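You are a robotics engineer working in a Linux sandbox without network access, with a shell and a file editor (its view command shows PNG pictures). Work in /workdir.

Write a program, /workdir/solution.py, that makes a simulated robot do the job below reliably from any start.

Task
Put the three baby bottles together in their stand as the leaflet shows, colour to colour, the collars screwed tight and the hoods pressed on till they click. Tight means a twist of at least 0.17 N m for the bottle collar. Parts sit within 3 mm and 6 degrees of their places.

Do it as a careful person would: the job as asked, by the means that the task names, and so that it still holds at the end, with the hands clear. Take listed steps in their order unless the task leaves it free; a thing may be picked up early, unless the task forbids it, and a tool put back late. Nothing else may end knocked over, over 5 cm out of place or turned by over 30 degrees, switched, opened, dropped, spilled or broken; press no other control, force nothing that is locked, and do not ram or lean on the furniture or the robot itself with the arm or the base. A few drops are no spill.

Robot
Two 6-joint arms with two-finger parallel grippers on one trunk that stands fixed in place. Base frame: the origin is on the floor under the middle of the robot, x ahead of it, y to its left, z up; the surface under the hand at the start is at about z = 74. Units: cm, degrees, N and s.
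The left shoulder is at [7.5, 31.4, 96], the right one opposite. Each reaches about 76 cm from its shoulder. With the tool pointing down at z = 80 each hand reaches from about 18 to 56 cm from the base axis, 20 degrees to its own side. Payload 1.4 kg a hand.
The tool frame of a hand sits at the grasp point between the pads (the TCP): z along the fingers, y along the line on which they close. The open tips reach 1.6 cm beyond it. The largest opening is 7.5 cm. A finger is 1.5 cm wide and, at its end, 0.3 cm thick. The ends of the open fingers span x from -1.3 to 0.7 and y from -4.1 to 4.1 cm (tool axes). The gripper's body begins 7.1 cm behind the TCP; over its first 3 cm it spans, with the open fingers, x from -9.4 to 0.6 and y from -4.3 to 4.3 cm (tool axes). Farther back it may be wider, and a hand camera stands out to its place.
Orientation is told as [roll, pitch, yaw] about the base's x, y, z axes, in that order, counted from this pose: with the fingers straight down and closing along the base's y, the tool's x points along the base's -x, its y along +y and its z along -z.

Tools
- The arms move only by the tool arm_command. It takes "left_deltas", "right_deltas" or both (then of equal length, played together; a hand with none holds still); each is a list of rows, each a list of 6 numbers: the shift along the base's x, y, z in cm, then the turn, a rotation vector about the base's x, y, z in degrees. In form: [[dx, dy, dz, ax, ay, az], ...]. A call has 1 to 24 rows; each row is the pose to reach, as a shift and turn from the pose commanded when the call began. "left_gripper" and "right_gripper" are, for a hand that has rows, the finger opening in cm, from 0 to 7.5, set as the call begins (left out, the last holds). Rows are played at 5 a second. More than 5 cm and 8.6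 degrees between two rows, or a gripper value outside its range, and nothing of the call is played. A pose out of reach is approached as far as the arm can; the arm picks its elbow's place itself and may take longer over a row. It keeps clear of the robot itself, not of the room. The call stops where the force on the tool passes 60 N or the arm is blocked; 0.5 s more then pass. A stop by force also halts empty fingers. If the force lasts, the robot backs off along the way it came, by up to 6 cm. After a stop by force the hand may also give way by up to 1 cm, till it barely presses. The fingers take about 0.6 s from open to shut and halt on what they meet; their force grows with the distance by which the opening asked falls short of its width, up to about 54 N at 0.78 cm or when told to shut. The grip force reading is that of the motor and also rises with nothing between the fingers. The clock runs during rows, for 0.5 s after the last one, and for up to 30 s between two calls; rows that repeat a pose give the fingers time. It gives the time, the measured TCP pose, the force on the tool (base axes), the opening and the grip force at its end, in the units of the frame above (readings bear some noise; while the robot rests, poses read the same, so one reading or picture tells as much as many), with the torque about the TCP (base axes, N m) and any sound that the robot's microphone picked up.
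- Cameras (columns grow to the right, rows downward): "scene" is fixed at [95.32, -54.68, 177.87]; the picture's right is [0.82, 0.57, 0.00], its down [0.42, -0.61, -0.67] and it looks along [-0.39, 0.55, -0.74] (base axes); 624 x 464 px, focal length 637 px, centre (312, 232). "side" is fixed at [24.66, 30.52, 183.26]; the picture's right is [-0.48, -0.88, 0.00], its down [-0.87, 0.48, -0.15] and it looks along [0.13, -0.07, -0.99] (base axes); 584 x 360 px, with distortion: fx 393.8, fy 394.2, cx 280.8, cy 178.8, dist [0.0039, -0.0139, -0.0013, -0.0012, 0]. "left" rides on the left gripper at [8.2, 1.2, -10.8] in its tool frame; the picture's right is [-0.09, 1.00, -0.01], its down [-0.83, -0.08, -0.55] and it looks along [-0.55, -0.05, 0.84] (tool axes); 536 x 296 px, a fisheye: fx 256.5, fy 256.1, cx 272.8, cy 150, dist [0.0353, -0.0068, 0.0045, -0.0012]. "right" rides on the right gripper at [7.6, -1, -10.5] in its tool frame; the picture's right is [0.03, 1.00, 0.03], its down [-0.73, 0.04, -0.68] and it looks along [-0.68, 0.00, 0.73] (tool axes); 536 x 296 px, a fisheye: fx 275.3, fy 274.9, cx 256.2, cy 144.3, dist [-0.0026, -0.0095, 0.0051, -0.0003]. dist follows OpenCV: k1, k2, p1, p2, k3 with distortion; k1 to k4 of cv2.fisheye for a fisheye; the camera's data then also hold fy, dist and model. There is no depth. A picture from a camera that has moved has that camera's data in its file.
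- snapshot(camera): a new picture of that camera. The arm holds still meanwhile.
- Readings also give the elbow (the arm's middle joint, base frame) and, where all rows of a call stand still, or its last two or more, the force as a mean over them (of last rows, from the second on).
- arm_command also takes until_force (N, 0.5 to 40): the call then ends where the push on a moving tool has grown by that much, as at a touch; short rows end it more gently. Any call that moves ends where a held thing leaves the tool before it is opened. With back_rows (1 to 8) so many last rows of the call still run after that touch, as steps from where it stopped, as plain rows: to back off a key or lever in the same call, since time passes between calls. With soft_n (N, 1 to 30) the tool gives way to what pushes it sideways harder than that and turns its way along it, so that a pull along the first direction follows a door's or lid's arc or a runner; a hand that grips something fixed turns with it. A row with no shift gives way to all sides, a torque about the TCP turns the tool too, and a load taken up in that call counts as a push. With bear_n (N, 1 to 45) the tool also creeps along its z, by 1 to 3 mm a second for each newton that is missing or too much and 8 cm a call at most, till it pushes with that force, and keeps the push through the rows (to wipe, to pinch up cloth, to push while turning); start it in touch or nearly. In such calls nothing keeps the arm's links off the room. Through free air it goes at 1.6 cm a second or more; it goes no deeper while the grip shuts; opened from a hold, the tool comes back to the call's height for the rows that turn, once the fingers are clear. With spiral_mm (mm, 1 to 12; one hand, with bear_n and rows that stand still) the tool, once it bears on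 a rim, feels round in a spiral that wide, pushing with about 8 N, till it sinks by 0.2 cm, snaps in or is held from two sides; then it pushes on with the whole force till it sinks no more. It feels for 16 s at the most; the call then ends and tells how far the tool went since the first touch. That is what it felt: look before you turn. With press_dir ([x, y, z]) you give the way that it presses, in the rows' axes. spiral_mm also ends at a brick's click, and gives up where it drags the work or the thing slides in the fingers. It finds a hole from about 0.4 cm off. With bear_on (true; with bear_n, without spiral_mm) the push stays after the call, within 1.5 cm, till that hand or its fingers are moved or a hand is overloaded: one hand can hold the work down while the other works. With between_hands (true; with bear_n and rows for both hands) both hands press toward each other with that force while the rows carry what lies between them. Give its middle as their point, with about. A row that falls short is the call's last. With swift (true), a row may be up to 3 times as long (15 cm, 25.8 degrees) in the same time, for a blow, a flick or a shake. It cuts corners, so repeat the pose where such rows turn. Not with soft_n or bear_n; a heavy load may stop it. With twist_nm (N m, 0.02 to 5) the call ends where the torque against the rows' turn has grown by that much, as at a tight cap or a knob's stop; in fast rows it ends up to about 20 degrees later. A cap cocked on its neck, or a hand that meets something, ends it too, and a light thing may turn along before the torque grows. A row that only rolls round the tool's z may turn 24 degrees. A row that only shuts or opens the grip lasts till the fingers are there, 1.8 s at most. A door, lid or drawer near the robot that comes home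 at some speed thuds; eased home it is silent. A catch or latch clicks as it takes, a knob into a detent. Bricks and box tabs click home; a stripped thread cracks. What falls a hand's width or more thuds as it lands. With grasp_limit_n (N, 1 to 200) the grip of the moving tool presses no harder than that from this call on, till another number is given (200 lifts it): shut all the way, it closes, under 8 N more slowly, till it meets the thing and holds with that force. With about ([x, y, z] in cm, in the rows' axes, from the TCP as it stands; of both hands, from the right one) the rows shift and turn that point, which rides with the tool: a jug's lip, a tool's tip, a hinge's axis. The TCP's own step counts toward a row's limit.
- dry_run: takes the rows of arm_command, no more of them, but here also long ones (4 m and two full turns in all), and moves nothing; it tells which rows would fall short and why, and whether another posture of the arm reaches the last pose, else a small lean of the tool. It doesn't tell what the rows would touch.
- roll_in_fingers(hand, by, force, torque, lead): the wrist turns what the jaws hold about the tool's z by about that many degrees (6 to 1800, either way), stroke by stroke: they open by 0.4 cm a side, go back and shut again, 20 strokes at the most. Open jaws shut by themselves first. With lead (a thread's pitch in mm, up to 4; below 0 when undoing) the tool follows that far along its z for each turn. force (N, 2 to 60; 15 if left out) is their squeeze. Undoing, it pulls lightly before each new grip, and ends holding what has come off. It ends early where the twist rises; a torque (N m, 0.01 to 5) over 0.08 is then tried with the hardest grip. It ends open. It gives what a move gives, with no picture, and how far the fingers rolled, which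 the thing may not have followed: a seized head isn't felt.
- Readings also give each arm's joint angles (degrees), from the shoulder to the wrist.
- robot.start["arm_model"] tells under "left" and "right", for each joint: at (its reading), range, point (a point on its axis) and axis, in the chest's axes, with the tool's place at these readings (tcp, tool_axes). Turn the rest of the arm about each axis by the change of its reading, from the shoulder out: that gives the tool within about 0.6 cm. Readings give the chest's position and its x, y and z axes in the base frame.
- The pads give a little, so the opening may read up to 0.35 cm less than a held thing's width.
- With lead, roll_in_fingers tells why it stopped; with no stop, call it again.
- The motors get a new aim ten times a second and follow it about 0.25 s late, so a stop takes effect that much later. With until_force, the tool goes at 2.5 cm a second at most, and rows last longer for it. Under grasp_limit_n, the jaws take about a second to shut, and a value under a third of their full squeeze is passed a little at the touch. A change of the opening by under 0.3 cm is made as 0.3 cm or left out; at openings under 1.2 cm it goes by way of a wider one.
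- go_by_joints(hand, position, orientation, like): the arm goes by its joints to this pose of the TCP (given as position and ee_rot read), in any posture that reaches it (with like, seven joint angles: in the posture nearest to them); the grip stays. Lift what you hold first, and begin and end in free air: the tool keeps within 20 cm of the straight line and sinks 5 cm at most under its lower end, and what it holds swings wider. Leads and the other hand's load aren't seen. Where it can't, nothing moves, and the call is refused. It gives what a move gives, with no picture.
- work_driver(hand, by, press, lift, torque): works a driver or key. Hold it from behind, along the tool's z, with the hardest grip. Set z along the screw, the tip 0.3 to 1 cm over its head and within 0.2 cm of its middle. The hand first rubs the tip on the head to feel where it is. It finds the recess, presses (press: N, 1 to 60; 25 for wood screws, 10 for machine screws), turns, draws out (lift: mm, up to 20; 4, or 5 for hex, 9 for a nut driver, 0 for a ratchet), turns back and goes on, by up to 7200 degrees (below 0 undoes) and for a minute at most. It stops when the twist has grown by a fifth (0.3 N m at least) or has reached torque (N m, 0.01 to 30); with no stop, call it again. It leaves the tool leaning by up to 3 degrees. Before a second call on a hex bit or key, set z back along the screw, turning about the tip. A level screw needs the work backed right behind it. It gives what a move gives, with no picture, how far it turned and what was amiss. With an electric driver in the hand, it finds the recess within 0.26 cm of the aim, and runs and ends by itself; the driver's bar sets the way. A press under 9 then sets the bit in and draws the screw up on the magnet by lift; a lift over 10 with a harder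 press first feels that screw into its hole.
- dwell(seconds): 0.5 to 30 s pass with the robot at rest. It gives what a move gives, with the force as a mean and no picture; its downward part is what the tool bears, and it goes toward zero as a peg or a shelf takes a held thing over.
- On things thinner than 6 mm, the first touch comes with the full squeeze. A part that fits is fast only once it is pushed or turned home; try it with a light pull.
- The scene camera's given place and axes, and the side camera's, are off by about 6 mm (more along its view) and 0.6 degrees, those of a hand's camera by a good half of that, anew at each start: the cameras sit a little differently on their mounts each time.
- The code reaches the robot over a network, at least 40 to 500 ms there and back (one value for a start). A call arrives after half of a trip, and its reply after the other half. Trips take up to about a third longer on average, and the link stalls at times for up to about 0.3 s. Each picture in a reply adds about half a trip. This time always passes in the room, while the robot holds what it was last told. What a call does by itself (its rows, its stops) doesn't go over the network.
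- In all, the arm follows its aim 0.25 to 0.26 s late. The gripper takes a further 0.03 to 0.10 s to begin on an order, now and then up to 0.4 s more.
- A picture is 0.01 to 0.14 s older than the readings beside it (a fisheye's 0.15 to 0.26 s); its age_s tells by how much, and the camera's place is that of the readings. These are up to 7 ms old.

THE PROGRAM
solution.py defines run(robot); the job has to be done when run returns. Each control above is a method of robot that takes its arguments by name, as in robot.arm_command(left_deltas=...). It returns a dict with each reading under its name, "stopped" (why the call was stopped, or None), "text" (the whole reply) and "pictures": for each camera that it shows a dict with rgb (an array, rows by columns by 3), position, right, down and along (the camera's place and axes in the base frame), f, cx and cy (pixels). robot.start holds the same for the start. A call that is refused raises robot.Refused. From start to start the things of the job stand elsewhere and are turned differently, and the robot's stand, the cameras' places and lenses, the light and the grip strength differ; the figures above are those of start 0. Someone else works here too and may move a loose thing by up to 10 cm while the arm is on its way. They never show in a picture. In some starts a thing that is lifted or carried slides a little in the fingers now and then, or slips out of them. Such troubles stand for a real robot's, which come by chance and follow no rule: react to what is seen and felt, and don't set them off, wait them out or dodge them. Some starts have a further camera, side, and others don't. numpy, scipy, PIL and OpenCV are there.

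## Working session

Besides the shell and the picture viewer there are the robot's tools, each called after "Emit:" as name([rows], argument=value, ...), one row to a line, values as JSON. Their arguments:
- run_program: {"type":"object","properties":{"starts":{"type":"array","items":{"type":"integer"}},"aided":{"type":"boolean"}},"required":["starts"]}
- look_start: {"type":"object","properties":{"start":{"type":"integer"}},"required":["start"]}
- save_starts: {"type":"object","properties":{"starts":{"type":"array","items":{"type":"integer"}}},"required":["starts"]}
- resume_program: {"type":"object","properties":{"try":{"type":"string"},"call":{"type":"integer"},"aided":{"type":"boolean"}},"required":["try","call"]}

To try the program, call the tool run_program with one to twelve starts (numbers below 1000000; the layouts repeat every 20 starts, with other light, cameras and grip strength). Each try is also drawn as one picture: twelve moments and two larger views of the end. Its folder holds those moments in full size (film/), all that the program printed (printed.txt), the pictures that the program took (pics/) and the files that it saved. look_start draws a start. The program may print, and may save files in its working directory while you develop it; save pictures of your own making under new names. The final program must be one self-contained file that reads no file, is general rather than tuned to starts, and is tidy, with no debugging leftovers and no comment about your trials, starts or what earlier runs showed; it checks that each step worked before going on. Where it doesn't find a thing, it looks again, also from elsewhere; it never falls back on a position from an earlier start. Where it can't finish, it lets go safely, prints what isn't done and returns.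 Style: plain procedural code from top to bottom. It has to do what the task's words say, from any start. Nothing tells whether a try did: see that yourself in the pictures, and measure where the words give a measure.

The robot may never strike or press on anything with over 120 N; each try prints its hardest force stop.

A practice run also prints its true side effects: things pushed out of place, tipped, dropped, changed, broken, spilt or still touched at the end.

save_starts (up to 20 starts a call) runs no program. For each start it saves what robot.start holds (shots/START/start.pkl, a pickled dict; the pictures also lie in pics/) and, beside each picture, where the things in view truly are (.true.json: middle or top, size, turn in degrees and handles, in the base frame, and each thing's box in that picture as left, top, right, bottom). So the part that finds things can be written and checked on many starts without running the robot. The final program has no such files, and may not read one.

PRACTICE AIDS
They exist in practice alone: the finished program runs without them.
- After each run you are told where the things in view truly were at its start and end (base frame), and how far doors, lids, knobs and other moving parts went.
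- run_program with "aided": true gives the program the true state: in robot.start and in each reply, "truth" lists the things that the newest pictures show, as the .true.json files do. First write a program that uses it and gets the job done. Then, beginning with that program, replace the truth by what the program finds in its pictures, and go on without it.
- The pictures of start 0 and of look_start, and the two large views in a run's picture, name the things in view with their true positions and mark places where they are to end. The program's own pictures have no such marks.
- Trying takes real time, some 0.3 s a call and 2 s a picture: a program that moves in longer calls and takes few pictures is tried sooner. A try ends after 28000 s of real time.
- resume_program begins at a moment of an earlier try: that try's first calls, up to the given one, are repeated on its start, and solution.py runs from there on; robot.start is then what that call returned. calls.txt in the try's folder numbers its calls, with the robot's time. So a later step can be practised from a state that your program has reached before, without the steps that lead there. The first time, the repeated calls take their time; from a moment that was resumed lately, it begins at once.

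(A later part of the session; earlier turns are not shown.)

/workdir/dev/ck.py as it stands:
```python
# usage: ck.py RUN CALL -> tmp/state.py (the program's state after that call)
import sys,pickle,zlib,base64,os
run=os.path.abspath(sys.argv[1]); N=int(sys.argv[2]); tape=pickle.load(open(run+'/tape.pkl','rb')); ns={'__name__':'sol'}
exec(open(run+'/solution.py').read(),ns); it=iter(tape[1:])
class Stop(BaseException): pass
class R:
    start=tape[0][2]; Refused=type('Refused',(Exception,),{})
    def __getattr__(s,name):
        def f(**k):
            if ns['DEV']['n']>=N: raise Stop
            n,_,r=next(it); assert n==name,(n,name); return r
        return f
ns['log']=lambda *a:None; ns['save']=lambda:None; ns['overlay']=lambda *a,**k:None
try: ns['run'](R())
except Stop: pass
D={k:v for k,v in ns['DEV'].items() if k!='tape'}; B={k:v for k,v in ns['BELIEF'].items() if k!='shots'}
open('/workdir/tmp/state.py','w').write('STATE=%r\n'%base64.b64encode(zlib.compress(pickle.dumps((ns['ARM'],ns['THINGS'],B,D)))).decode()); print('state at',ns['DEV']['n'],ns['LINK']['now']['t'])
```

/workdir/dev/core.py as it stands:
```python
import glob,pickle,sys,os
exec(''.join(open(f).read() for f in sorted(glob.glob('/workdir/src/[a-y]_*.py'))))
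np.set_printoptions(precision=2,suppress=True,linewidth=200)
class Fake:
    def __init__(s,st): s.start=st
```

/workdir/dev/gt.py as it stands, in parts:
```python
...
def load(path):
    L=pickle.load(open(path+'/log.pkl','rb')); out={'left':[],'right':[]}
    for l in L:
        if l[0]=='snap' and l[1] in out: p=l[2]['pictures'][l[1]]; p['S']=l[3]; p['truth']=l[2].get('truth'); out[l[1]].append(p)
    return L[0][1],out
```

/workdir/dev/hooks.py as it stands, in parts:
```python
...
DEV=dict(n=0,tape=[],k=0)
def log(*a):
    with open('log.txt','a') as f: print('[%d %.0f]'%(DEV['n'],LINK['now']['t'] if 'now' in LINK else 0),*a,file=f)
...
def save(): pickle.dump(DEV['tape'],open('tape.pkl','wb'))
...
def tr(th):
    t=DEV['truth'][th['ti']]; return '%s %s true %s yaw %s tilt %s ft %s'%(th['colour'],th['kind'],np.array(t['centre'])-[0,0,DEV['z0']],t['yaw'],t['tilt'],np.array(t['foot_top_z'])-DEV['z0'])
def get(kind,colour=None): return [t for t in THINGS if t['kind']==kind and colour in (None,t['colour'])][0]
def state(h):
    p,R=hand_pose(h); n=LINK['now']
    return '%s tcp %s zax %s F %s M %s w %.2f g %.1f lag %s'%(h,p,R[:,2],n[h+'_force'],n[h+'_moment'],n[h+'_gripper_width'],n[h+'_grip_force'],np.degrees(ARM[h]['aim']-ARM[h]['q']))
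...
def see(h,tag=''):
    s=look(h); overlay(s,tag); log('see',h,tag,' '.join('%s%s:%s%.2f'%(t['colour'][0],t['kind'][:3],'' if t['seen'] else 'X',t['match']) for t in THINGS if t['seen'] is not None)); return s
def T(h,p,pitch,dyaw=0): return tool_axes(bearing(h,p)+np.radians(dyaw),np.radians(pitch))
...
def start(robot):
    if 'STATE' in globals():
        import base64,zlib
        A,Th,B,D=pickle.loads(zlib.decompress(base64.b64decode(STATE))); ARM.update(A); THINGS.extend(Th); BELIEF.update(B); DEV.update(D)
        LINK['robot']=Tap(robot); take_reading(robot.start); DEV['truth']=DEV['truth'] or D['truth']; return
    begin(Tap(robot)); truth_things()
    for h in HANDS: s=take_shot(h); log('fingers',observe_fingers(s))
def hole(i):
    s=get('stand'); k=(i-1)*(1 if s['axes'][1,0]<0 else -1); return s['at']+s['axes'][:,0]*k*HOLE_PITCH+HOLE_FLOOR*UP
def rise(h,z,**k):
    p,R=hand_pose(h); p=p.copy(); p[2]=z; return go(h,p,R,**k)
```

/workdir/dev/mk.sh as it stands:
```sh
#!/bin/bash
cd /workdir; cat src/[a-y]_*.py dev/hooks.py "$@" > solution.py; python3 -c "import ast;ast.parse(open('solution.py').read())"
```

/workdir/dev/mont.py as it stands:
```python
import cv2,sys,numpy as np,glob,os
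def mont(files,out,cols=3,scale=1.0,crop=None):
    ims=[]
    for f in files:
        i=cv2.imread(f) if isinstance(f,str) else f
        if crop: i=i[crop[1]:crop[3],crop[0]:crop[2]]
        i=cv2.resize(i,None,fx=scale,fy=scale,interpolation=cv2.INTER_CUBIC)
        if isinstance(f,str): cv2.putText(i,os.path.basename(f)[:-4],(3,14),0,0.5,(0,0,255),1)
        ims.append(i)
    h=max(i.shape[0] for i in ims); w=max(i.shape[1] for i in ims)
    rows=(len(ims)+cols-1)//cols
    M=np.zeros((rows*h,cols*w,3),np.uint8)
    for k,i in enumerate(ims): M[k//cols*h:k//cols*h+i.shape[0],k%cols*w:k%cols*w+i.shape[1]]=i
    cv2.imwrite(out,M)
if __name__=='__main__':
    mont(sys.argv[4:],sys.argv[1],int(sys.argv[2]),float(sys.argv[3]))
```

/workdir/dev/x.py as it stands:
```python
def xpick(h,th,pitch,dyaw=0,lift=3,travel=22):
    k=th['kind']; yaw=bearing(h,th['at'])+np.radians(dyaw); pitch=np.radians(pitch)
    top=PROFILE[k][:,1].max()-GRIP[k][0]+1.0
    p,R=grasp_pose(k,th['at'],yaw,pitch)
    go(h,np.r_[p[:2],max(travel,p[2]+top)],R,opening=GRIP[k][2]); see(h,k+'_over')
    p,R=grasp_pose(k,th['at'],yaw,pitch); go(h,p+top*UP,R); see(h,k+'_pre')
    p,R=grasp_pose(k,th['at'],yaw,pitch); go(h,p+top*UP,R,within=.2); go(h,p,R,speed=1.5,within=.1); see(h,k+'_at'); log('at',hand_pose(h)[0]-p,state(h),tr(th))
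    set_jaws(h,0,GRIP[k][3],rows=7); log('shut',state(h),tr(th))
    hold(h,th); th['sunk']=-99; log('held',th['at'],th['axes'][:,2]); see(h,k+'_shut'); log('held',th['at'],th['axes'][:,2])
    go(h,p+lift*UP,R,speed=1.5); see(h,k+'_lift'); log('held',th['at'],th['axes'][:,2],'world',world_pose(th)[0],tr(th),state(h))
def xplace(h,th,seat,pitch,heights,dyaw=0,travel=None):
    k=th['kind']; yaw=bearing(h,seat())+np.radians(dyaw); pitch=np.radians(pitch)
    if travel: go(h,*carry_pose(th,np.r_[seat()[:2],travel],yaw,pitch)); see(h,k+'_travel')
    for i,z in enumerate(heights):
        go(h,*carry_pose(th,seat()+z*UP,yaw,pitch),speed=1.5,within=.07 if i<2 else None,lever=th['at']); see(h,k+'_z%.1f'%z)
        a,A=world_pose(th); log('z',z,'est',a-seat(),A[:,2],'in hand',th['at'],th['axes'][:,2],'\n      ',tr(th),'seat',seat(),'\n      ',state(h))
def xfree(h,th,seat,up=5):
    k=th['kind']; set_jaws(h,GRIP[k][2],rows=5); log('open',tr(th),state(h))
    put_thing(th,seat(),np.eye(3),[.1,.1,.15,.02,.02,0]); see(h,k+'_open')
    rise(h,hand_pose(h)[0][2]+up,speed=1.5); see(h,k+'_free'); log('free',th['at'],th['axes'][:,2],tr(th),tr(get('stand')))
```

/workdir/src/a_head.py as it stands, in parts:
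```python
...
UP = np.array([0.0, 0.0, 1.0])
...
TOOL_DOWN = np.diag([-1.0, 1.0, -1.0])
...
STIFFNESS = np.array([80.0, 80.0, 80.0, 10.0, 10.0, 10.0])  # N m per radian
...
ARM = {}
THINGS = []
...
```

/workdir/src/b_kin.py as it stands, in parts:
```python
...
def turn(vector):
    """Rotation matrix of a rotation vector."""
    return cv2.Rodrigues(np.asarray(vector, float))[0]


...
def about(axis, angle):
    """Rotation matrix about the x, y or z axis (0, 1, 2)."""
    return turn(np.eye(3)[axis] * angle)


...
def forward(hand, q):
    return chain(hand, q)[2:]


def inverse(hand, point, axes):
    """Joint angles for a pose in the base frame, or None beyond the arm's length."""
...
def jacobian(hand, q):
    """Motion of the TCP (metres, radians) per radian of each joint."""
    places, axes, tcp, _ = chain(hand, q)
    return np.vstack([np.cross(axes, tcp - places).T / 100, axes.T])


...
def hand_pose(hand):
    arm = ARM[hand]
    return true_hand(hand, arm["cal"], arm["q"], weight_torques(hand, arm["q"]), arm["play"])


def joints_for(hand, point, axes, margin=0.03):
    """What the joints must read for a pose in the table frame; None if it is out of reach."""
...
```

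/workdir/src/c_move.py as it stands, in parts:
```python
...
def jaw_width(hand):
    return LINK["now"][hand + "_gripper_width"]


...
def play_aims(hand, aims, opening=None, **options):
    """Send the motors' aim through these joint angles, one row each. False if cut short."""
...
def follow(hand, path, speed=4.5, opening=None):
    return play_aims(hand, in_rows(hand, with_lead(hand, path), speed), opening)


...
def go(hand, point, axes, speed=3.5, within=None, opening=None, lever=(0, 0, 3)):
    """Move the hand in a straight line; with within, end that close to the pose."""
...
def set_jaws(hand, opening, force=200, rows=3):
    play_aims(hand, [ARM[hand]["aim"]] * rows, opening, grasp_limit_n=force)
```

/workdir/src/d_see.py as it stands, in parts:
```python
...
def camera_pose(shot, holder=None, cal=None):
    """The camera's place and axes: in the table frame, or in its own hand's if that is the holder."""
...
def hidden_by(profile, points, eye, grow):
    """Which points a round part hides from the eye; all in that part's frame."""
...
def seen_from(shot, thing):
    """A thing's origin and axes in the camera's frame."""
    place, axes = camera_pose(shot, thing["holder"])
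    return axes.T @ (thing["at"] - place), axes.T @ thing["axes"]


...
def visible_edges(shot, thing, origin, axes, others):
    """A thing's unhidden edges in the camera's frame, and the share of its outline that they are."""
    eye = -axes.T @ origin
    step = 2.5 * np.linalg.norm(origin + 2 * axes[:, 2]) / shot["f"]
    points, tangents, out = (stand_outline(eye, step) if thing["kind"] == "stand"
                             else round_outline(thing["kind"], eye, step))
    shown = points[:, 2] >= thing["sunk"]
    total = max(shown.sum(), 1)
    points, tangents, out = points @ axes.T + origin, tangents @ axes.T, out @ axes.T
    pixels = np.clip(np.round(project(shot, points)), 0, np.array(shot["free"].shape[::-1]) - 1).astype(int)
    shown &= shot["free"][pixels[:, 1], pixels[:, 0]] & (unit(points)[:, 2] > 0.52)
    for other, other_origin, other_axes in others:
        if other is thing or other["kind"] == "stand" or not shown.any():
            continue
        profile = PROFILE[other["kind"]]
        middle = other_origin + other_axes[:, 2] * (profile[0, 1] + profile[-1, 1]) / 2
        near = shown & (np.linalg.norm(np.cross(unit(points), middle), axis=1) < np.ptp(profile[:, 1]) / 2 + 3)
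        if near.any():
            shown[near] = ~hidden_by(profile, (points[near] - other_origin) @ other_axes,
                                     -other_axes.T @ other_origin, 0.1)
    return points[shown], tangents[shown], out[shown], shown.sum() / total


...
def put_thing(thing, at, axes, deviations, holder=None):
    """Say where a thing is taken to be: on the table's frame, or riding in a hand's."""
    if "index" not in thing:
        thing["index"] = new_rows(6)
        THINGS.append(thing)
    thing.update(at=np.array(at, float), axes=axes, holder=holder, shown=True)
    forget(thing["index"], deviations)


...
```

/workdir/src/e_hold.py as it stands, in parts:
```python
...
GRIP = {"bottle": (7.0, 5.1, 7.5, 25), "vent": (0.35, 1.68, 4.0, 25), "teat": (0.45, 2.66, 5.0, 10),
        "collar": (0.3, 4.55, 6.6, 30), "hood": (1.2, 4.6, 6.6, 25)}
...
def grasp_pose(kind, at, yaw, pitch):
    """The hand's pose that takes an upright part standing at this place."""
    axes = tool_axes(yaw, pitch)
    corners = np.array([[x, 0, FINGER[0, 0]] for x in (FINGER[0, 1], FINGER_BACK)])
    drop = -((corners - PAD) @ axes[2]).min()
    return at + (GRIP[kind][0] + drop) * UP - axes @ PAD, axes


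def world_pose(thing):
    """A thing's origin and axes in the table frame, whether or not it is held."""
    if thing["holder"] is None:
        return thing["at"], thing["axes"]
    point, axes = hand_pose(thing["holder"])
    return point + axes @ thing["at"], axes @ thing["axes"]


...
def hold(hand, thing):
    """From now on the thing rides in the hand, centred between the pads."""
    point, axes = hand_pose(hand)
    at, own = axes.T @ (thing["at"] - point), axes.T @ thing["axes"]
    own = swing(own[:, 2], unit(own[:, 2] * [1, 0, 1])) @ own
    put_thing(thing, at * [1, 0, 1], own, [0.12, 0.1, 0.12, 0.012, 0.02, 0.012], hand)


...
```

View /workdir/tmp/m.jpg

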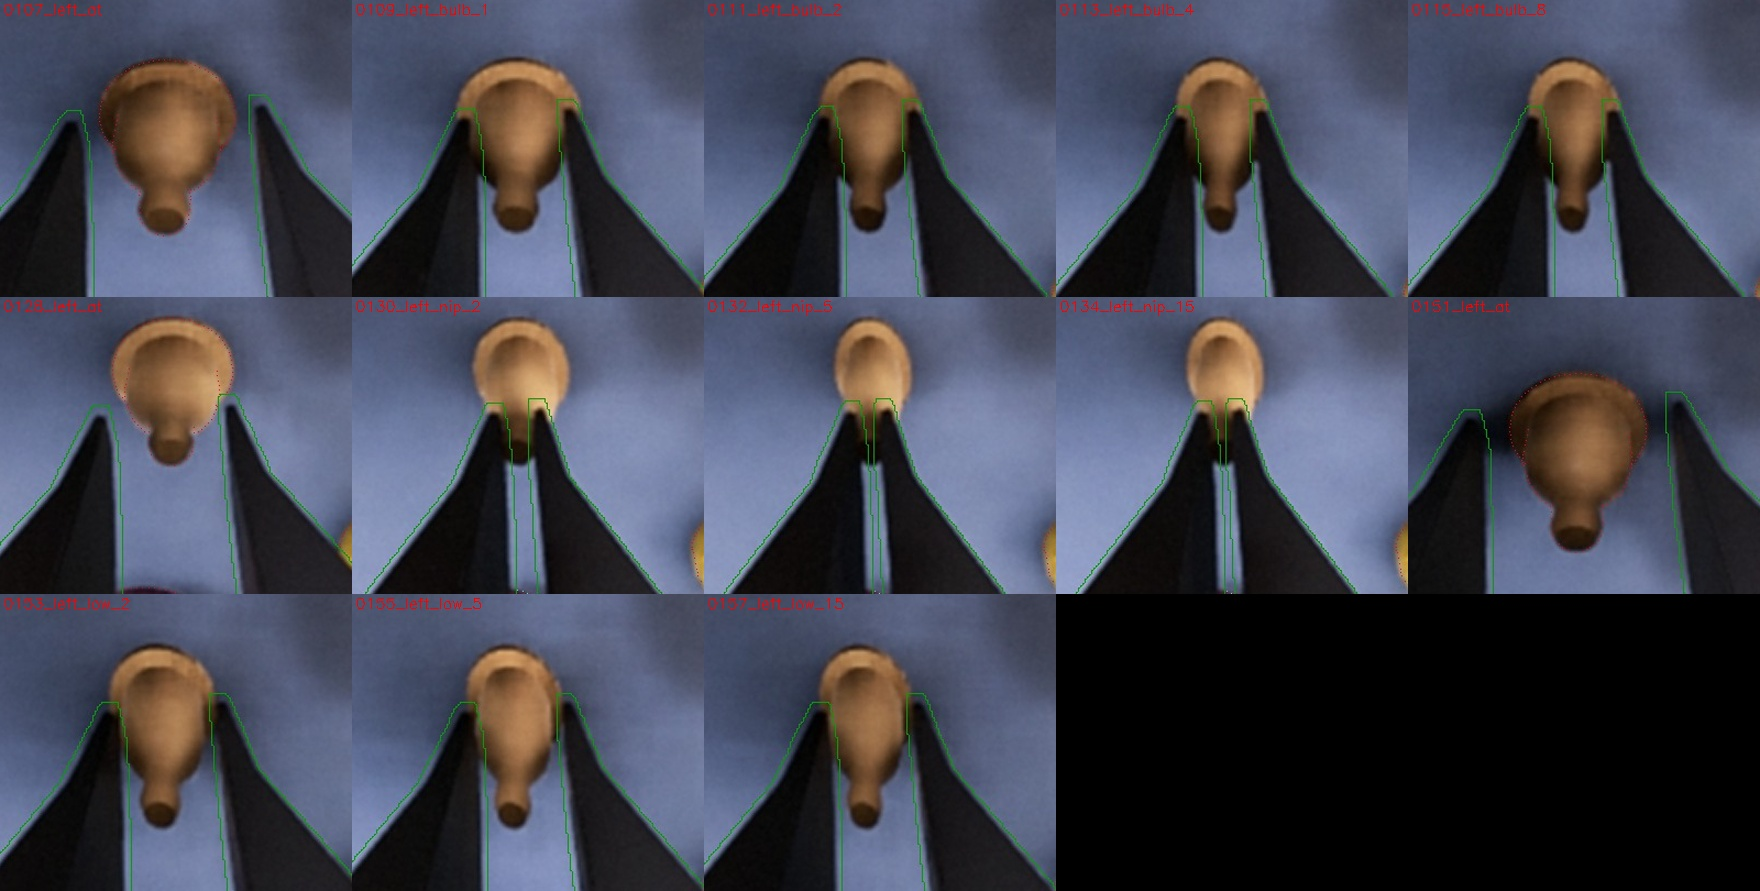

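```bash
cd /workdir
python3 - <<'EOF'
s=open('src/d_see.py').read()
s=s.replace('''    """A thing's origin and axes in the camera's frame."""
    place, axes = camera_pose(shot, thing["holder"])
    return axes.T @ (thing["at"] - place), axes.T @ thing["axes"]''','''    """A thing's origin and axes in the camera's frame; the jaws may have squashed the axes."""
    place, axes = camera_pose(shot, thing["holder"])
    squash = np.diag([1, thing.get("squash", 1), 1])
    return axes.T @ (thing["at"] - place), axes.T @ squash @ thing["axes"]''')
s=s.replace("    eye = -axes.T @ origin\n    step = 2.5","    eye = -np.linalg.solve(axes, origin)\n    step = 2.5")
s=s.replace('''            shown[near] = ~hidden_by(profile, (points[near] - other_origin) @ other_axes,
                                     -other_axes.T @ other_origin, 0.1)''','''            into = np.linalg.inv(other_axes)
            shown[near] = ~hidden_by(profile, (points[near] - other_origin) @ into.T, -into @ other_origin, 0.1)''')
s=s.replace("holder=holder, shown=True)","holder=holder, shown=True, squash=1)")
open('src/d_see.py','w').write(s)
s=open('dev/x.py').read()
s=s.replace("set_jaws(h,0,GRIP[k][3],rows=7);","set_jaws(h,2.35 if k=='teat' else 0,GRIP[k][3],rows=9);").replace("th['sunk']=-99;","th['sunk']=-99; th['squash']=min(1,jaw_width(h)/GRIP[k][1]) if k in('teat',) else 1;")
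open('dev/x.py','w').write(s)
EOF
cat > dev/e4.py <<'EOF'
def run(robot):
  try:
    start(robot); h='left'
    for v in THINGS:
        if v['kind']=='vent': v['sunk']=0
    b=get('bottle','green'); v=get('vent','green')
    put_thing(b,hole(0),np.eye(3),[.06,.06,.03,.008,.008,0]); see(h)
    GRIP['teat']=(.6,2.66,4.5,3)
    t=get('teat','yellow'); rise(h,19); xpick(h,t,5,travel=19); rise(h,20)
    seat=lambda: v['at']+.15*UP
    xplace(h,t,seat,5,[2.2,1.7,1,0.4,0.1],travel=16); xfree(h,t,seat,5); v['shown']=False
    c=get('collar','green'); rise(h,21); xpick(h,c,5,travel=21); rise(h,21)
    seat=lambda: t['at']-1.7*UP
    xplace(h,c,seat,5,[5,4,3,2.4,2,1.6,1.2,.8,.4,0],travel=18)
    log(tr(t),tr(v),tr(b))
    log('DONE')
  finally: save()
EOF
bash dev/mk.sh tmp/state.py dev/x.py dev/e4.py
```

```text
(no output)
```

Emit:
resume_program(try="008_start0", call=96, aided=true)

```text
start 0: the program ran to its end; ended at 151 s after 84 calls; force stops 0; side effects: green collar is still touched; picture: runs/010_start0/film.png
truly, at the start (base frame, cm): bottle stand middle [43.0, 29.2, 75.7], turned -83.0 degrees; vented baby bottle middle [31.9, 44.2, 80.1], turned -93.0 degrees; vent tube middle [40.9, 52.7, 80.4], turned 99.0 degrees; latex teat middle [55.7, -3.7, 75.9], turned -58.0 degrees; vented baby bottle middle [29.1, 54.9, 80.1], turned -68.0 degrees; vent tube middle [41.1, 59.2, 80.4], turned 161.0 degrees; latex teat middle [33.0, -2.4, 75.9], turned -85.0 degrees; vented baby bottle middle [25.9, 64.5, 80.1], turned -68.0 degrees; vent tube middle [41.3, 65.7, 80.4], turned -18.0 degrees; latex teat middle [50.0, 6.3, 75.9], turned -71.0 degrees; bottle collar middle [41.1, 8.1, 75.0], turned -64.0 degrees; bottle hood middle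 [58.0, -12.2, 76.4], turned -104.0 degrees; bottle collar middle [44.9, -4.2, 75.0], turned -93.0 degrees; bottle hood middle [49.3, -16.9, 76.4], turned -123.0 degrees; bottle collar middle [39.3, -14.4, 75.0], turned -68.0 degrees; bottle hood middle [33.0, 5.9, 76.4], turned -90.0 degrees
truly, at the end (base frame, cm): bottle stand middle [43.0, 29.2, 75.7], turned -83.0 degrees; vented baby bottle middle [42.1, 37.6, 80.9], turned -104.0 degrees; vent tube middle [42.0, 37.5, 83.5], turned 77.0 degrees; latex teat middle [55.7, -3.7, 75.9], turned -58.0 degrees; vented baby bottle middle [29.1, 54.9, 80.1], turned -68.0 degrees; vent tube middle [41.1, 59.2, 80.4], turned 161.0 degrees; latex teat middle [42.1, 37.5, 89.1], turned -23.0 degrees; vented baby bottle middle [25.9, 64.5, 80.1], turned -68.0 degrees; vent tube middle [41.3, 65.7, 80.4], turned -18.0 degrees; latex teat middle [50.0, 6.3, 75.9], turned -71.0 degrees; bottle collar middle [42.0, 37.5, 88.0], turned -20.0 degrees; bottle hood middle [58.0, -12.2, 76.4], turned -104.0 degrees; bottle collar middle [44.9, -4.2, 75.0], turned -93.0 degrees; bottle hood middle [49.3, -16.9, 76.4], turned -123.0 degrees; bottle collar middle [39.3, -14.4, 75.0], turned -68.0 degrees; bottle hood middle [33.0, 5.9, 76.4], turned -90.0 degrees
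```

```bash
cd /workdir && cut -c1-200 runs/010_start0/log.txt | grep -v ' see ' ; python3 -c "
import sys,glob; sys.path.insert(0,'dev')
from mont import mont
f=[x for x in sorted(glob.glob('runs/010_start0/ov/*')) if any(k in x for k in('_z','lift','free','shut'))]
mont(f,'tmp/m.jpg',6,1.0,(370,100,690,460))"
```

```text
[109 91] at [-0.04 -0.18 -0.03] left tcp [32.85 -2.51  2.18] zax [ 0.06 -0.07 -1.  ] F [-0.9, 0.7, -2.9] M [0.01, 0.01, 0.06] w 4.55 g 0.0 lag [ 0.26 -0.59 -0.63 -0.15 -0.21 -0.24] yellow teat true [3
[110 95] shut left tcp [32.87 -2.52  2.18] zax [ 0.06 -0.07 -1.  ] F [-1.2, -0.7, 0.2] M [0.02, 0.0, 0.01] w 2.36 g 0.6 lag [ 0.18 -0.66 -0.56 -0.16 -0.21 -0.25] yellow teat true [32.9 -2.5  1.9] yaw 
[110 95] held [0.16 0.   2.17] [-0.09 -0.   -1.  ]
[111 95] held [ 0.06 -0.01  2.23] [-0.1 -0.  -1. ]
[113 96] held [ 0.1  -0.01  2.2 ] [-0.1 -0.  -1. ] world [32.69 -2.19  2.58] yellow teat true [32.7 -2.3  4.7] yaw -85.0 tilt 0 ft [2.7 6.6] left tcp [32.65 -2.14  4.79] zax [ 0.05 -0.06 -1.  ] F [-4.
[124 107] z 2.2 est [0.2  0.02 2.27] [-0.  0.  1.] in hand [ 0.15 -0.    2.16] [-0.1  -0.   -0.99] 
       yellow teat true [42.1 37.5 17.6] yaw -23.0 tilt 1 ft [15.6 19.5] seat [41.94 37.55 13.35] 
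       left tcp [42.07 37.56 17.78] zax [ 0.1   0.02 -0.99] F [1.5, 0.4, 0.3] M [0.04, 0.07, 0.03] w 2.38 g 0.7 lag [ 0.09  0.34 -0.39 -0.34 -0.23  0.3 ]
[126 108] z 1.7 est [-0.07  0.01  1.7 ] [0. 0. 1.] in hand [ 0.16 -0.    2.15] [-0.1  -0.   -0.99] 
       yellow teat true [41.8 37.4 16.9] yaw -23.0 tilt 1 ft [15.  18.9] seat [41.95 37.55 13.34] 
       left tcp [41.83 37.55 17.2 ] zax [ 0.1   0.02 -1.  ] F [4.9, 1.1, 1.9] M [-0.07, 0.09, 0.04] w 2.36 g 1.1 lag [-0.02  0.05  0.38 -0.43  0.38  0.02]
[128 110] z 1 est [-0.15 -0.03  0.99] [0. 0. 1.] in hand [ 0.17 -0.    2.14] [-0.1  -0.   -0.99] 
       yellow teat true [41.8 37.4 16.3] yaw -23.0 tilt 1 ft [14.3 18.2] seat [41.95 37.54 13.34] 
       left tcp [41.76 37.52 16.48] zax [ 0.1   0.02 -0.99] F [1.3, 0.5, 1.1] M [-0.04, 0.04, -0.01] w 2.36 g 0.9 lag [ 0.06  0.69  0.13 -0.35  0.43  0.04]
[130 111] z 0.4 est [-0.03 -0.01  0.66] [-0.  0.  1.] in hand [ 0.18 -0.    2.13] [-0.1  -0.   -0.99] 
       yellow teat true [41.8 37.5 15.9] yaw -23.0 tilt 2 ft [13.9 17.8] seat [41.95 37.55 13.34] 
       left tcp [41.87 37.53 16.14] zax [ 0.11  0.02 -0.99] F [3.6, 0.7, 2.2] M [-0.03, 0.08, 0.0] w 2.38 g 1.0 lag [ 0.05  0.85  0.36 -0.58  0.44 -0.05]
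[132 112] z 0.1 est [-0.09  0.02  0.25] [-0. -0.  1.] in hand [ 0.19 -0.    2.13] [-0.1  -0.   -0.99] 
       yellow teat true [41.8 37.5 15.5] yaw -23.0 tilt 2 ft [13.5 17.4] seat [41.95 37.55 13.33] 
       left tcp [41.82 37.57 15.72] zax [ 0.1   0.02 -0.99] F [0.4, 0.5, 1.5] M [-0.02, 0.07, 0.06] w 2.36 g 1.3 lag [-0.09  0.84  0.31 -0.48  0.5  -0.  ]
[133 114] open yellow teat true [41.9 37.5 15.1] yaw -23.0 tilt 0 ft [13.2 17. ] left tcp [41.81 37.56 15.63] zax [ 0.1   0.02 -0.99] F [-0.1, 0.1, 1.9] M [-0.03, 0.06, -0.01] w 4.46 g 0.1 lag [-0.04 
[136 116] free [41.87 37.54 13.22] [0.01 0.   1.  ] yellow teat true [41.9 37.5 15.1] yaw -23.0 tilt 0 ft [13.2 17. ] green stand true [43.  29.2  1.7] yaw -83.0 tilt 0 ft [0.  3.4]
[145 124] at [ 0.09  0.03 -0.02] left tcp [41.01  8.26  1.87] zax [ 0.08 -0.04 -1.  ] F [4.9, -3.7, -1.1] M [-0.01, 0.15, -0.01] w 6.55 g 0.1 lag [ 0.15 -0.6   0.77 -0.65  0.45  0.32] green collar tru
[146 127] shut left tcp [40.93  8.28  1.72] zax [ 0.08 -0.05 -1.  ] F [2.8, -1.4, 0.5] M [-0.01, 0.02, -0.05] w 4.52 g 31.5 lag [ 0.15 -0.65  0.44 -0.26  0.55  0.32] green collar true [41.1  8.2  1. ]
[146 127] held [-0.03 -0.    1.75] [-0.09  0.   -1.  ]
[147 127] held [-0.1  -0.01  1.77] [-0.08  0.01 -1.  ]
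[149 129] held [-0.11 -0.01  1.78] [-0.07  0.01 -1.  ] world [41.16  8.17  2.78] green collar true [41.1  8.2  3.9] yaw -64.0 tilt 0 ft [2.8 5. ] left tcp [40.94  8.32  4.55] zax [ 0.07 -0.04 -1.  ] F
[160 139] z 5 est [ 0.05 -0.04  4.98] [-0.  0.  1.] in hand [-0.12 -0.02  1.78] [-0.07  0.01 -1.  ] 
       green collar true [41.8 37.4 17.6] yaw -20.0 tilt 1 ft [16.6 18.7] seat [41.86 37.53 11.53] 
       left tcp [41.67 37.44 18.27] zax [ 0.07  0.03 -1.  ] F [-1.0, -1.0, -2.4] M [0.0, 0.0, 0.01] w 4.52 g 32.0 lag [ 0.2  -0.74 -0.71 -0.16  0.39 -0.33]
[164 142] z 4 est [-0.04  0.01  3.89] [0. 0. 1.] in hand [-0.11 -0.02  1.77] [-0.07  0.01 -1.  ] 
       green collar true [41.8 37.5 16.6] yaw -20.0 tilt 1 ft [15.4 17.7] seat [41.86 37.53 11.53] 
       left tcp [41.6  37.5  17.18] zax [ 0.06  0.02 -1.  ] F [-1.7, -1.3, -2.8] M [0.04, -0.03, 0.0] w 4.52 g 32.0 lag [ 0.1  -0.79 -0.66  0.25 -0.19 -0.09]
[166 143] z 3 est [0.08 0.06 3.08] [-0.  0.  1.] in hand [-0.11 -0.02  1.77] [-0.07  0.01 -1.  ] 
       green collar true [41.8 37.5 15.7] yaw -20.0 tilt 1 ft [14.7 16.8] seat [41.83 37.53 11.55] 
       left tcp [41.68 37.55 16.38] zax [ 0.07  0.03 -1.  ] F [1.1, 0.8, 2.5] M [-0.01, 0.05, -0.07] w 4.52 g 31.9 lag [-0.29  0.59  0.42 -0.34  0.51  0.46]
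[168 144] z 2.4 est [-0.08  0.02  2.55] [-0.  0.  1.] in hand [-0.11 -0.02  1.76] [-0.07  0.01 -1.  ] 
       green collar true [41.7 37.5 15.2] yaw -20.0 tilt 1 ft [14.2 16.3] seat [41.83 37.53 11.55] 
       left tcp [41.52 37.5  15.85] zax [ 0.07  0.03 -1.  ] F [0.5, 0.0, 1.8] M [-0.06, 0.02, -0.02] w 4.52 g 31.4 lag [-0.31  0.83  0.37 -0.51  0.55  0.47]
[170 145] z 2 est [-0.12 -0.01  2.1 ] [-0.  0.  1.] in hand [-0.11 -0.02  1.77] [-0.07  0.01 -1.  ] 
       green collar true [41.7 37.5 14.8] yaw -20.0 tilt 1 ft [13.7 15.9] seat [41.83 37.53 11.55] 
       left tcp [41.48 37.48 15.4 ] zax [ 0.07  0.02 -1.  ] F [1.3, 0.4, 1.3] M [-0.08, 0.08, 0.0] w 4.52 g 32.4 lag [-0.27  0.78  0.24 -0.49  0.54  0.43]
[172 146] z 1.6 est [-0.13 -0.    1.82] [0. 0. 1.] in hand [-0.11 -0.03  1.77] [-0.07  0.01 -1.  ] 
       green collar true [41.6 37.5 14.5] yaw -20.0 tilt 1 ft [13.4 15.6] seat [41.83 37.53 11.55] 
       left tcp [41.47 37.49 15.13] zax [ 0.06  0.02 -1.  ] F [-2.0, -1.3, 1.8] M [-0.04, 0.06, -0.02] w 4.52 g 32.3 lag [-0.15  0.78  0.45 -0.8   0.55  0.39]
[174 147] z 1.2 est [ 0.04 -0.    1.73] [-0.01  0.    1.  ] in hand [-0.12 -0.03  1.77] [-0.07  0.01 -1.  ] 
       green collar true [41.8 37.5 14.4] yaw -20.0 tilt 1 ft [13.3 15.5] seat [41.83 37.53 11.55] 
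       left tcp [41.63 37.49 15.04] zax [ 0.07  0.03 -1.  ] F [-3.7, 0.0, 2.9] M [0.01, -0.08, -0.05] w 4.52 g 32.1 lag [-0.29  0.96  1.01 -1.19  0.57  0.33]
[176 148] z 0.8 est [ 0.05 -0.01  1.4 ] [-0.01  0.    1.  ] in hand [-0.12 -0.03  1.78] [-0.07  0.01 -1.  ] 
       green collar true [41.8 37.5 14. ] yaw -20.0 tilt 1 ft [13.  15.1] seat [41.84 37.53 11.54] 
       left tcp [41.64 37.48 14.71] zax [ 0.07  0.03 -1.  ] F [0.0, -0.4, 5.6] M [-0.02, -0.08, -0.03] w 4.52 g 32.0 lag [-0.11  1.01  1.   -1.2   0.58  0.01]
[178 150] z 0.4 est [ 0.14 -0.01  1.33] [-0.01  0.    1.  ] in hand [-0.12 -0.03  1.78] [-0.07  0.01 -1.  ] 
       green collar true [41.9 37.5 14. ] yaw -20.0 tilt 0 ft [13.  15.1] seat [41.83 37.53 11.56] 
       left tcp [41.71 37.48 14.65] zax [ 0.07  0.02 -1.  ] F [1.6, 0.1, 7.9] M [-0.02, -0.06, 0.01] w 4.52 g 32.5 lag [-0.04  1.33  1.5  -1.74  0.69  0.04]
[180 151] z 0 est [0.23 0.02 1.34] [-0.02 -0.    1.  ] in hand [-0.12 -0.03  1.78] [-0.07  0.01 -1.  ] 
       green collar true [41.9 37.5 14. ] yaw -20.0 tilt 0 ft [13.  15.1] seat [41.83 37.53 11.56] 
       left tcp [41.79 37.51 14.66] zax [ 0.08  0.03 -1.  ] F [4.8, 2.0, 9.9] M [-0.13, -0.12, -0.06] w 4.52 g 31.8 lag [-0.05  1.8   1.64 -1.94  0.64 -0.05]
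[180 151] yellow teat true [42.  37.5 15.1] yaw -23.0 tilt 1 ft [13.2 17. ] green vent true [42.  37.5  9.5] yaw 77.0 tilt 1 ft [ 4.5 14.4] green bottle true [42.1 37.6  6.9] yaw -104.0 tilt 1 ft [ 0.
[180 151] DONE
```

View /workdir/tmp/m.jpg

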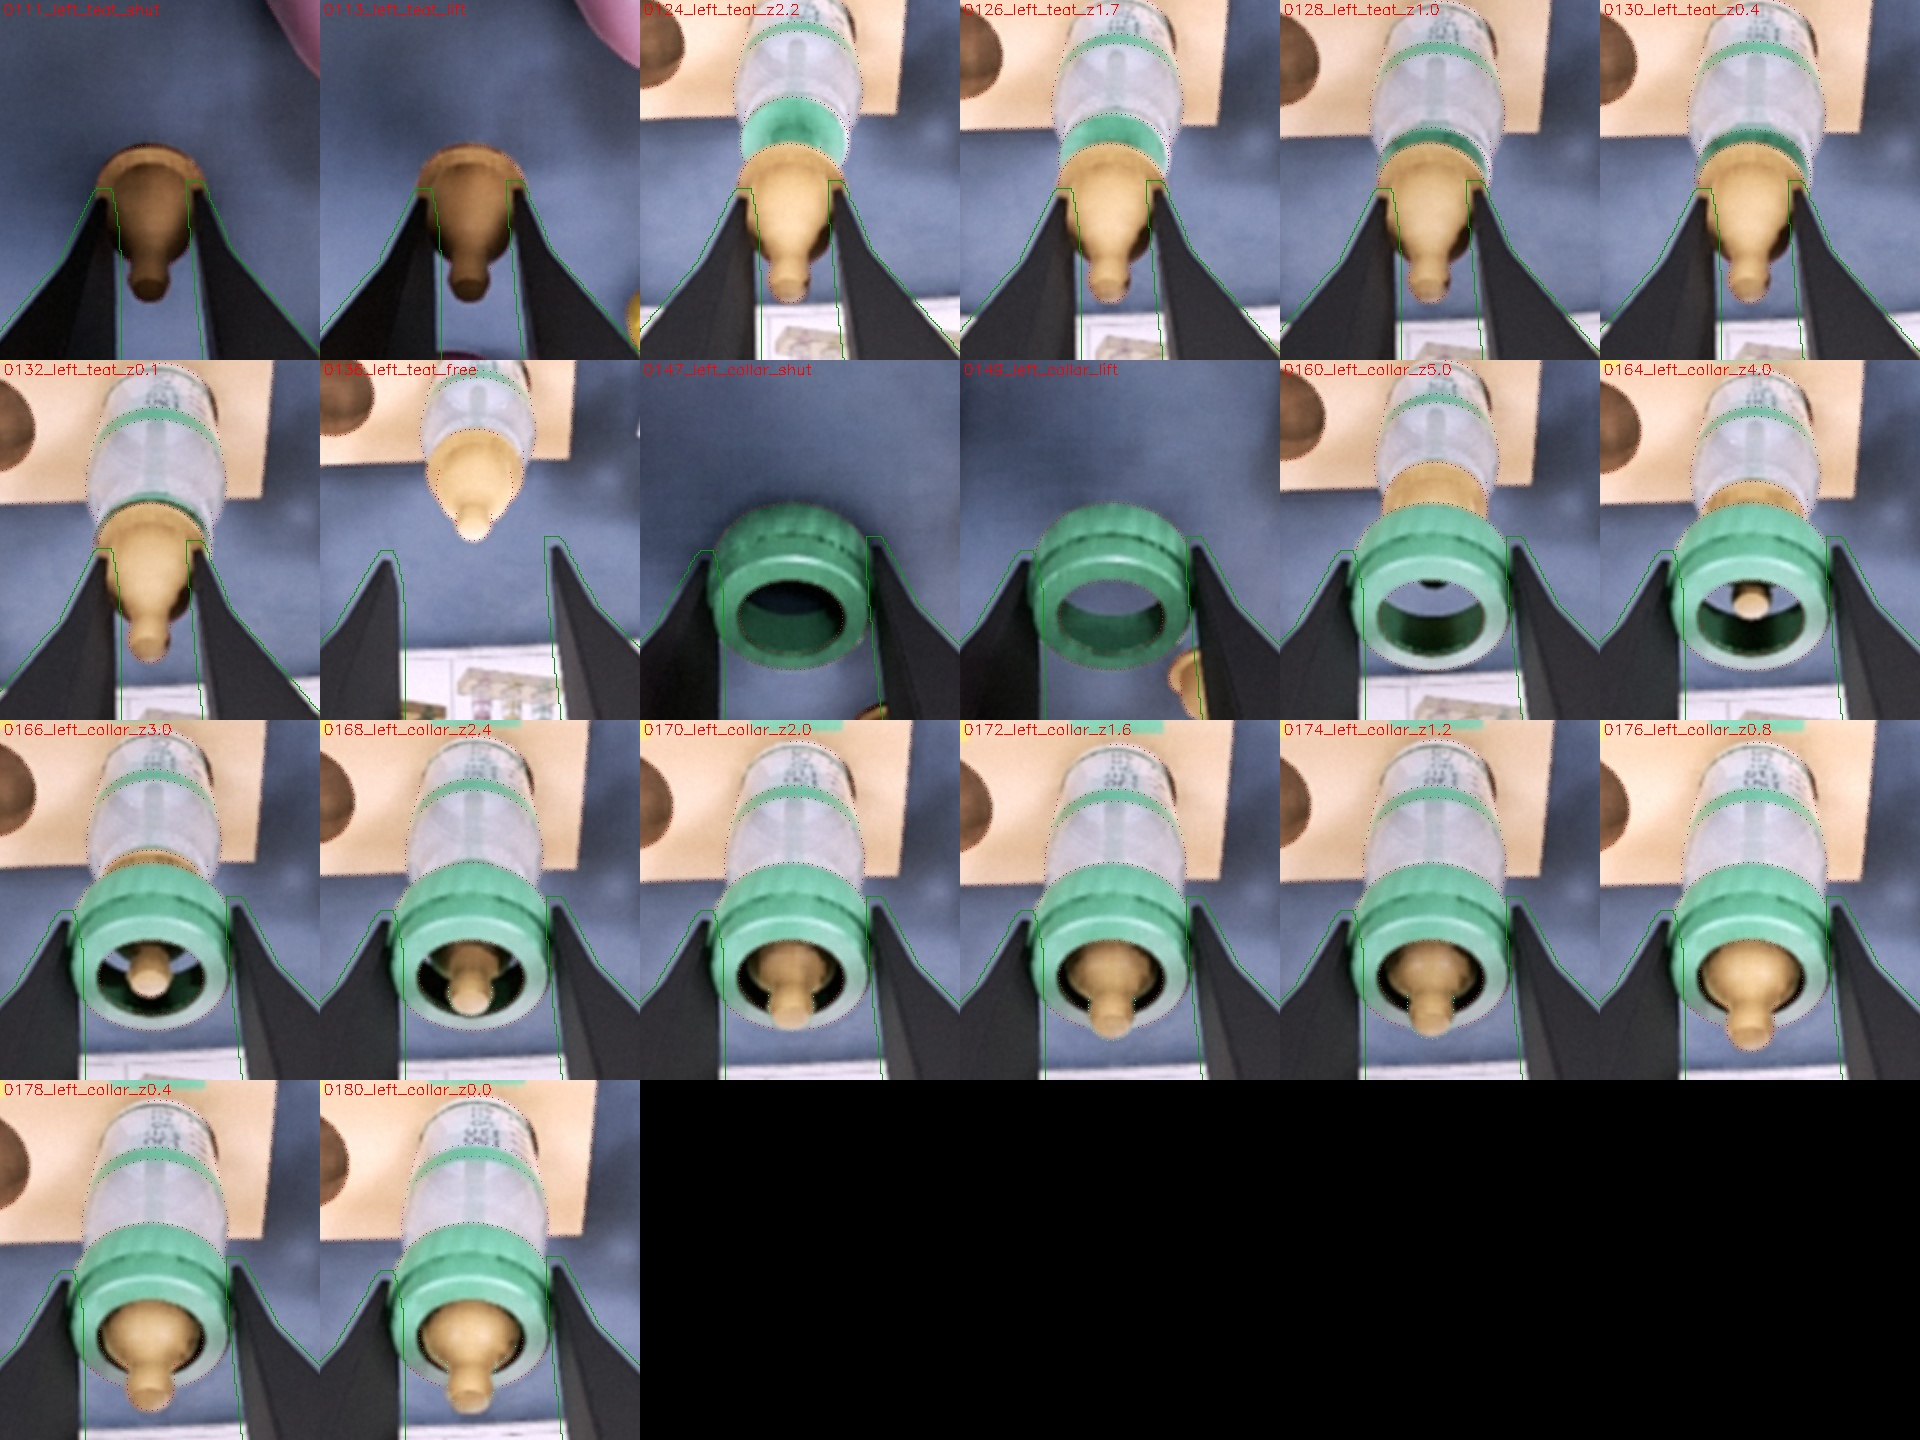

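```bash
cd /workdir && cat > dev/stiff.py <<'EOF'
exec(open('/workdir/dev/core.py').read())
tape=pickle.load(open('runs/008_start0/tape.pkl','rb')); h='left'
t2=pickle.load(open('runs/010_start0/tape.pkl','rb')); tape=tape[:97]+t2[1:]
def rq(r):
    return inverse(h,np.array(r[h+'_position'],float),Rotation.from_euler('xyz',r[h+'_ee_rot'],degrees=True).as_matrix()@TOOL_DOWN)
q=aim=rq(tape[0][2]); p,R=forward(h,q); L=[];Tq=[];D=[]
for i,(n,k,r) in enumerate(tape):
    if h+'_deltas' in k:
        d=np.array(k[h+'_deltas'][-1]); p=p+d[:3]; R=turn(np.radians(d[3:]))@R; a=inverse(h,p,R); q2=rq(r)
        L.append(a-q2); Tq.append(-jacobian(h,q2).T@np.r_[r[h+'_force'],r[h+'_moment']]); D.append(np.r_[r[h+'_joint angles']]-0); 
        if i%25==0: print(np.degrees(q2),r[h+'_joint angles'])
L=np.array(L);Tq=np.array(Tq)
for j in range(6):
    k,c=np.polyfit(L[:,j],Tq[:,j],1); print(j,'K %.1f c %.3f res %.3f  sd tau %.3f'%(k,c,np.std(Tq[:,j]-k*L[:,j]-c),np.std(Tq[:,j])))
print(np.c_[np.degrees(L),Tq][-12:])
EOF
python3 dev/stiff.py
```

```text
[ 13.2   30.15 100.12  42.6   -1.91   0.69] [-13.2, 30.2, 0.0, 100.1, 42.6, 88.1, 0.7]
[13.03 26.7  86.38 61.39 -2.24  0.67] [-13.0, 26.7, 0.0, 86.4, 61.4, 87.7, 0.6]
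[-30.73  38.34  60.18  77.07  -2.68   0.23] [30.8, 38.4, 0.0, 60.1, 77.1, 87.3, 0.3]
[12.56 28.88 89.21 57.88 -1.43  0.93] [-12.6, 28.9, 0.0, 89.3, 57.8, 88.5, 0.9]
0 K 28.4 c 0.030 res 0.211  sd tau 0.230
1 K 33.6 c -0.050 res 0.805  sd tau 0.920
2 K 84.4 c -0.021 res 0.946  sd tau 1.336
3 K -24.5 c -0.184 res 0.813  sd tau 0.852
4 K 6.5 c -0.013 res 0.104  sd tau 0.112
5 K 5.0 c 0.000 res 0.045  sd tau 0.051
[[ 0.2  -0.74 -0.71 -0.16  0.39 -0.33  0.27 -0.87 -0.86 -0.23  0.11 -0.04]
 [ 0.17  0.9  -0.14  0.06  0.45 -0.06 -0.24  0.76  0.48 -0.14 -0.06 -0.01]
 [ 0.13  0.69 -0.86  0.38  0.35 -0.35  0.02 -0.73 -1.69 -1.14  0.02  0.04]
 [ 0.1  -0.79 -0.66  0.25 -0.19 -0.09  0.34 -1.02 -1.12 -0.35  0.1  -0.03]
 [-0.29  0.59  0.42 -0.34  0.51  0.46 -0.13  0.88  0.86  0.18 -0.07  0.09]
 [-0.31  0.83  0.37 -0.51  0.55  0.47  0.06  0.62  0.51  0.04  0.08  0.01]
 [-0.27  0.78  0.24 -0.49  0.54  0.43 -0.05  0.44  0.59  0.2   0.05 -0.  ]
 [-0.15  0.78  0.45 -0.8   0.55  0.39  0.33  0.4  -0.35 -0.66  0.18 -0.02]
 [-0.29  0.96  1.01 -1.19  0.57  0.33 -0.22  0.83 -0.38 -0.88 -0.11  0.09]
 [-0.11  1.01  1.   -1.2   0.58  0.01  0.17  2.    1.26 -0.1   0.13  0.01]
 [-0.04  1.33  1.5  -1.74  0.69  0.04  0.07  2.9   2.26  0.23  0.11 -0.03]
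 [-0.05  1.8   1.64 -1.94  0.64 -0.05 -0.29  3.9   3.83  1.09  0.05  0.07]]
```

```bash
cd /workdir && cat >> dev/stiff.py <<'EOF'
print('----')
q=aim=rq(tape[0][2]); p,R=forward(h,q); A=[];W=[]
for i,(n,k,r) in enumerate(tape):
    if h+'_deltas' in k:
        d=np.array(k[h+'_deltas'][-1]); p=p+d[:3]; R=turn(np.radians(d[3:]))@R; a=inverse(h,p,R); q2=rq(r)
        A.append(-np.linalg.inv(jacobian(h,q2).T)*(a-q2)); W.append(np.r_[r[h+'_force'],r[h+'_moment']])
A=np.array(A);W=np.array(W)
for rows,name in ((slice(0,3),'force'),(slice(3,6),'moment'),(slice(2,3),'fz')):
    M=A[:,rows].reshape(-1,6); y=W[:,rows].ravel(); K=np.linalg.lstsq(M,y,rcond=None)[0]; print(name,K,np.std(y-M@K),np.std(y))
print(np.c_[A@STIFFNESS,W][-14:])
EOF
python3 dev/stiff.py | sed -n '/----/,$p'
```

```text
----
force [31.33 38.68 32.96 19.32 -1.07 -6.23] 1.6608793164383975 2.597654766433092
moment [-5.5  -0.34  0.31  2.61  4.14  4.13] 0.04324126931012419 0.055782892994121876
fz [ 0.   55.29 36.08 14.23  0.    0.  ] 1.1602840554103904 2.4435604603148837
[[  5.44   0.61   0.17  -0.17   1.34  -0.03   4.7    0.     1.2    0.01   0.11   0.03]
 [ -0.94  -0.81  -3.84   0.06  -0.21  -0.05   2.    -0.6   -1.6   -0.03  -0.04  -0.01]
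 [ -1.51  -1.22  -3.67   0.12  -0.28   0.04  -1.    -1.    -2.4    0.     0.     0.01]
 [ -5.87  -1.99   0.14   0.36  -1.47   0.03   0.     0.6    2.5   -0.05   0.1    0.03]
 [-10.67  -3.07  -3.28   0.61  -2.58   0.1   -4.8   -1.    -1.4   -0.04  -0.01  -0.03]
 [ -1.09  -0.67  -3.69   0.13  -0.21   0.01  -1.7   -1.3   -2.8    0.04  -0.03   0.  ]
 [  0.06   1.3    2.55  -0.29   0.01  -0.05   1.1    0.8    2.5   -0.01   0.05  -0.07]
 [ -1.58   1.     2.72  -0.23  -0.37  -0.04   0.5    0.     1.8   -0.06   0.02  -0.02]
 [ -2.28   0.68   2.18  -0.16  -0.53  -0.03   1.3    0.4    1.3   -0.08   0.08   0.  ]
 [ -0.38   0.67   3.2   -0.19  -0.05  -0.05  -2.    -1.3    1.8   -0.04   0.06  -0.02]
 [  3.14   1.93   5.77  -0.46   0.82  -0.05  -3.7    0.     2.9    0.01  -0.08  -0.05]
 [  2.97   1.11   5.79  -0.32   0.76  -0.02   0.    -0.4    5.6   -0.02  -0.08  -0.03]
 [  5.47   1.48   8.38  -0.43   1.4   -0.06   1.6    0.1    7.9   -0.02  -0.06   0.01]
 [  4.15   1.14   9.64  -0.35   1.1   -0.03   4.8    2.     9.9   -0.13  -0.12  -0.06]]
```

```bash
cd /workdir && python3 dev/ck.py runs/010_start0 180 && cat >> dev/x.py <<'EOF'
def pushed(h,q,force,torque=(0,0,0)): return q+jacobian(h,q).T@np.r_[force,torque]/STIFFNESS
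def arc(h,centre,degrees,step=6):
    p,R=hand_pose(h); n=max(1,int(np.ceil(abs(degrees)/step)))
    return [joints_for(h,centre+about(2,a)@(p-centre),about(2,a)@R) for a in np.radians(np.linspace(0,degrees,n+1)[1:])]
def sh(th):
    t=DEV['truth'][th['ti']]; return '%s %s y%d t%d'%(th['kind'],np.array(t['centre'])-[0,0,DEV['z0']],t['yaw'],t['tilt'])
def hyaw(h): R=hand_pose(h)[1]; return np.degrees(np.arctan2(-R[0,1],R[1,1]))
EOF
cat > dev/e5.py <<'EOF'
def run(robot):
  try:
    start(robot); h='left'
    b=get('bottle','green'); v=get('vent','green'); t=get('teat','yellow'); c=get('collar','green')
    def rep(tag): log(tag,'yaw %.1f'%hyaw(h),sh(c),sh(b),sh(t),'\n     ',state(h))
    for stroke in range(4):
        ctr=np.r_[b['at'][:2],0]
        for k in range(3):
            ctr=np.r_[world_pose(c)[0][:2],0]
            play_aims(h,[pushed(h,q,[0,0,-8]) for q in arc(h,ctr,-30)],0,grasp_limit_n=40); rep('turn')
        see(h,'turned')
        play_aims(h,[ARM[h]['q']]*4,6.0); rep('open')
        a,A=world_pose(c); put_thing(c,a,np.eye(3),[.15,.15,.15,.02,.02,0]); see(h,'open'); log('est',c['at'],c['axes'][:,2])
        yaw=np.radians(hyaw(h)+90)
        follow(h,arc(h,np.r_[c['at'][:2],0],90)); see(h,'back'); p,R=grasp_pose('collar',c['at'],yaw,0.03); go(h,p,R,within=.1)
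        set_jaws(h,0,40,rows=6); hold(h,c); see(h,'shut'); rep('shut')
    log('DONE')
  finally: save()
EOF
bash dev/mk.sh tmp/state.py dev/x.py dev/e5.py
```

```text
state at 180 150.6
```

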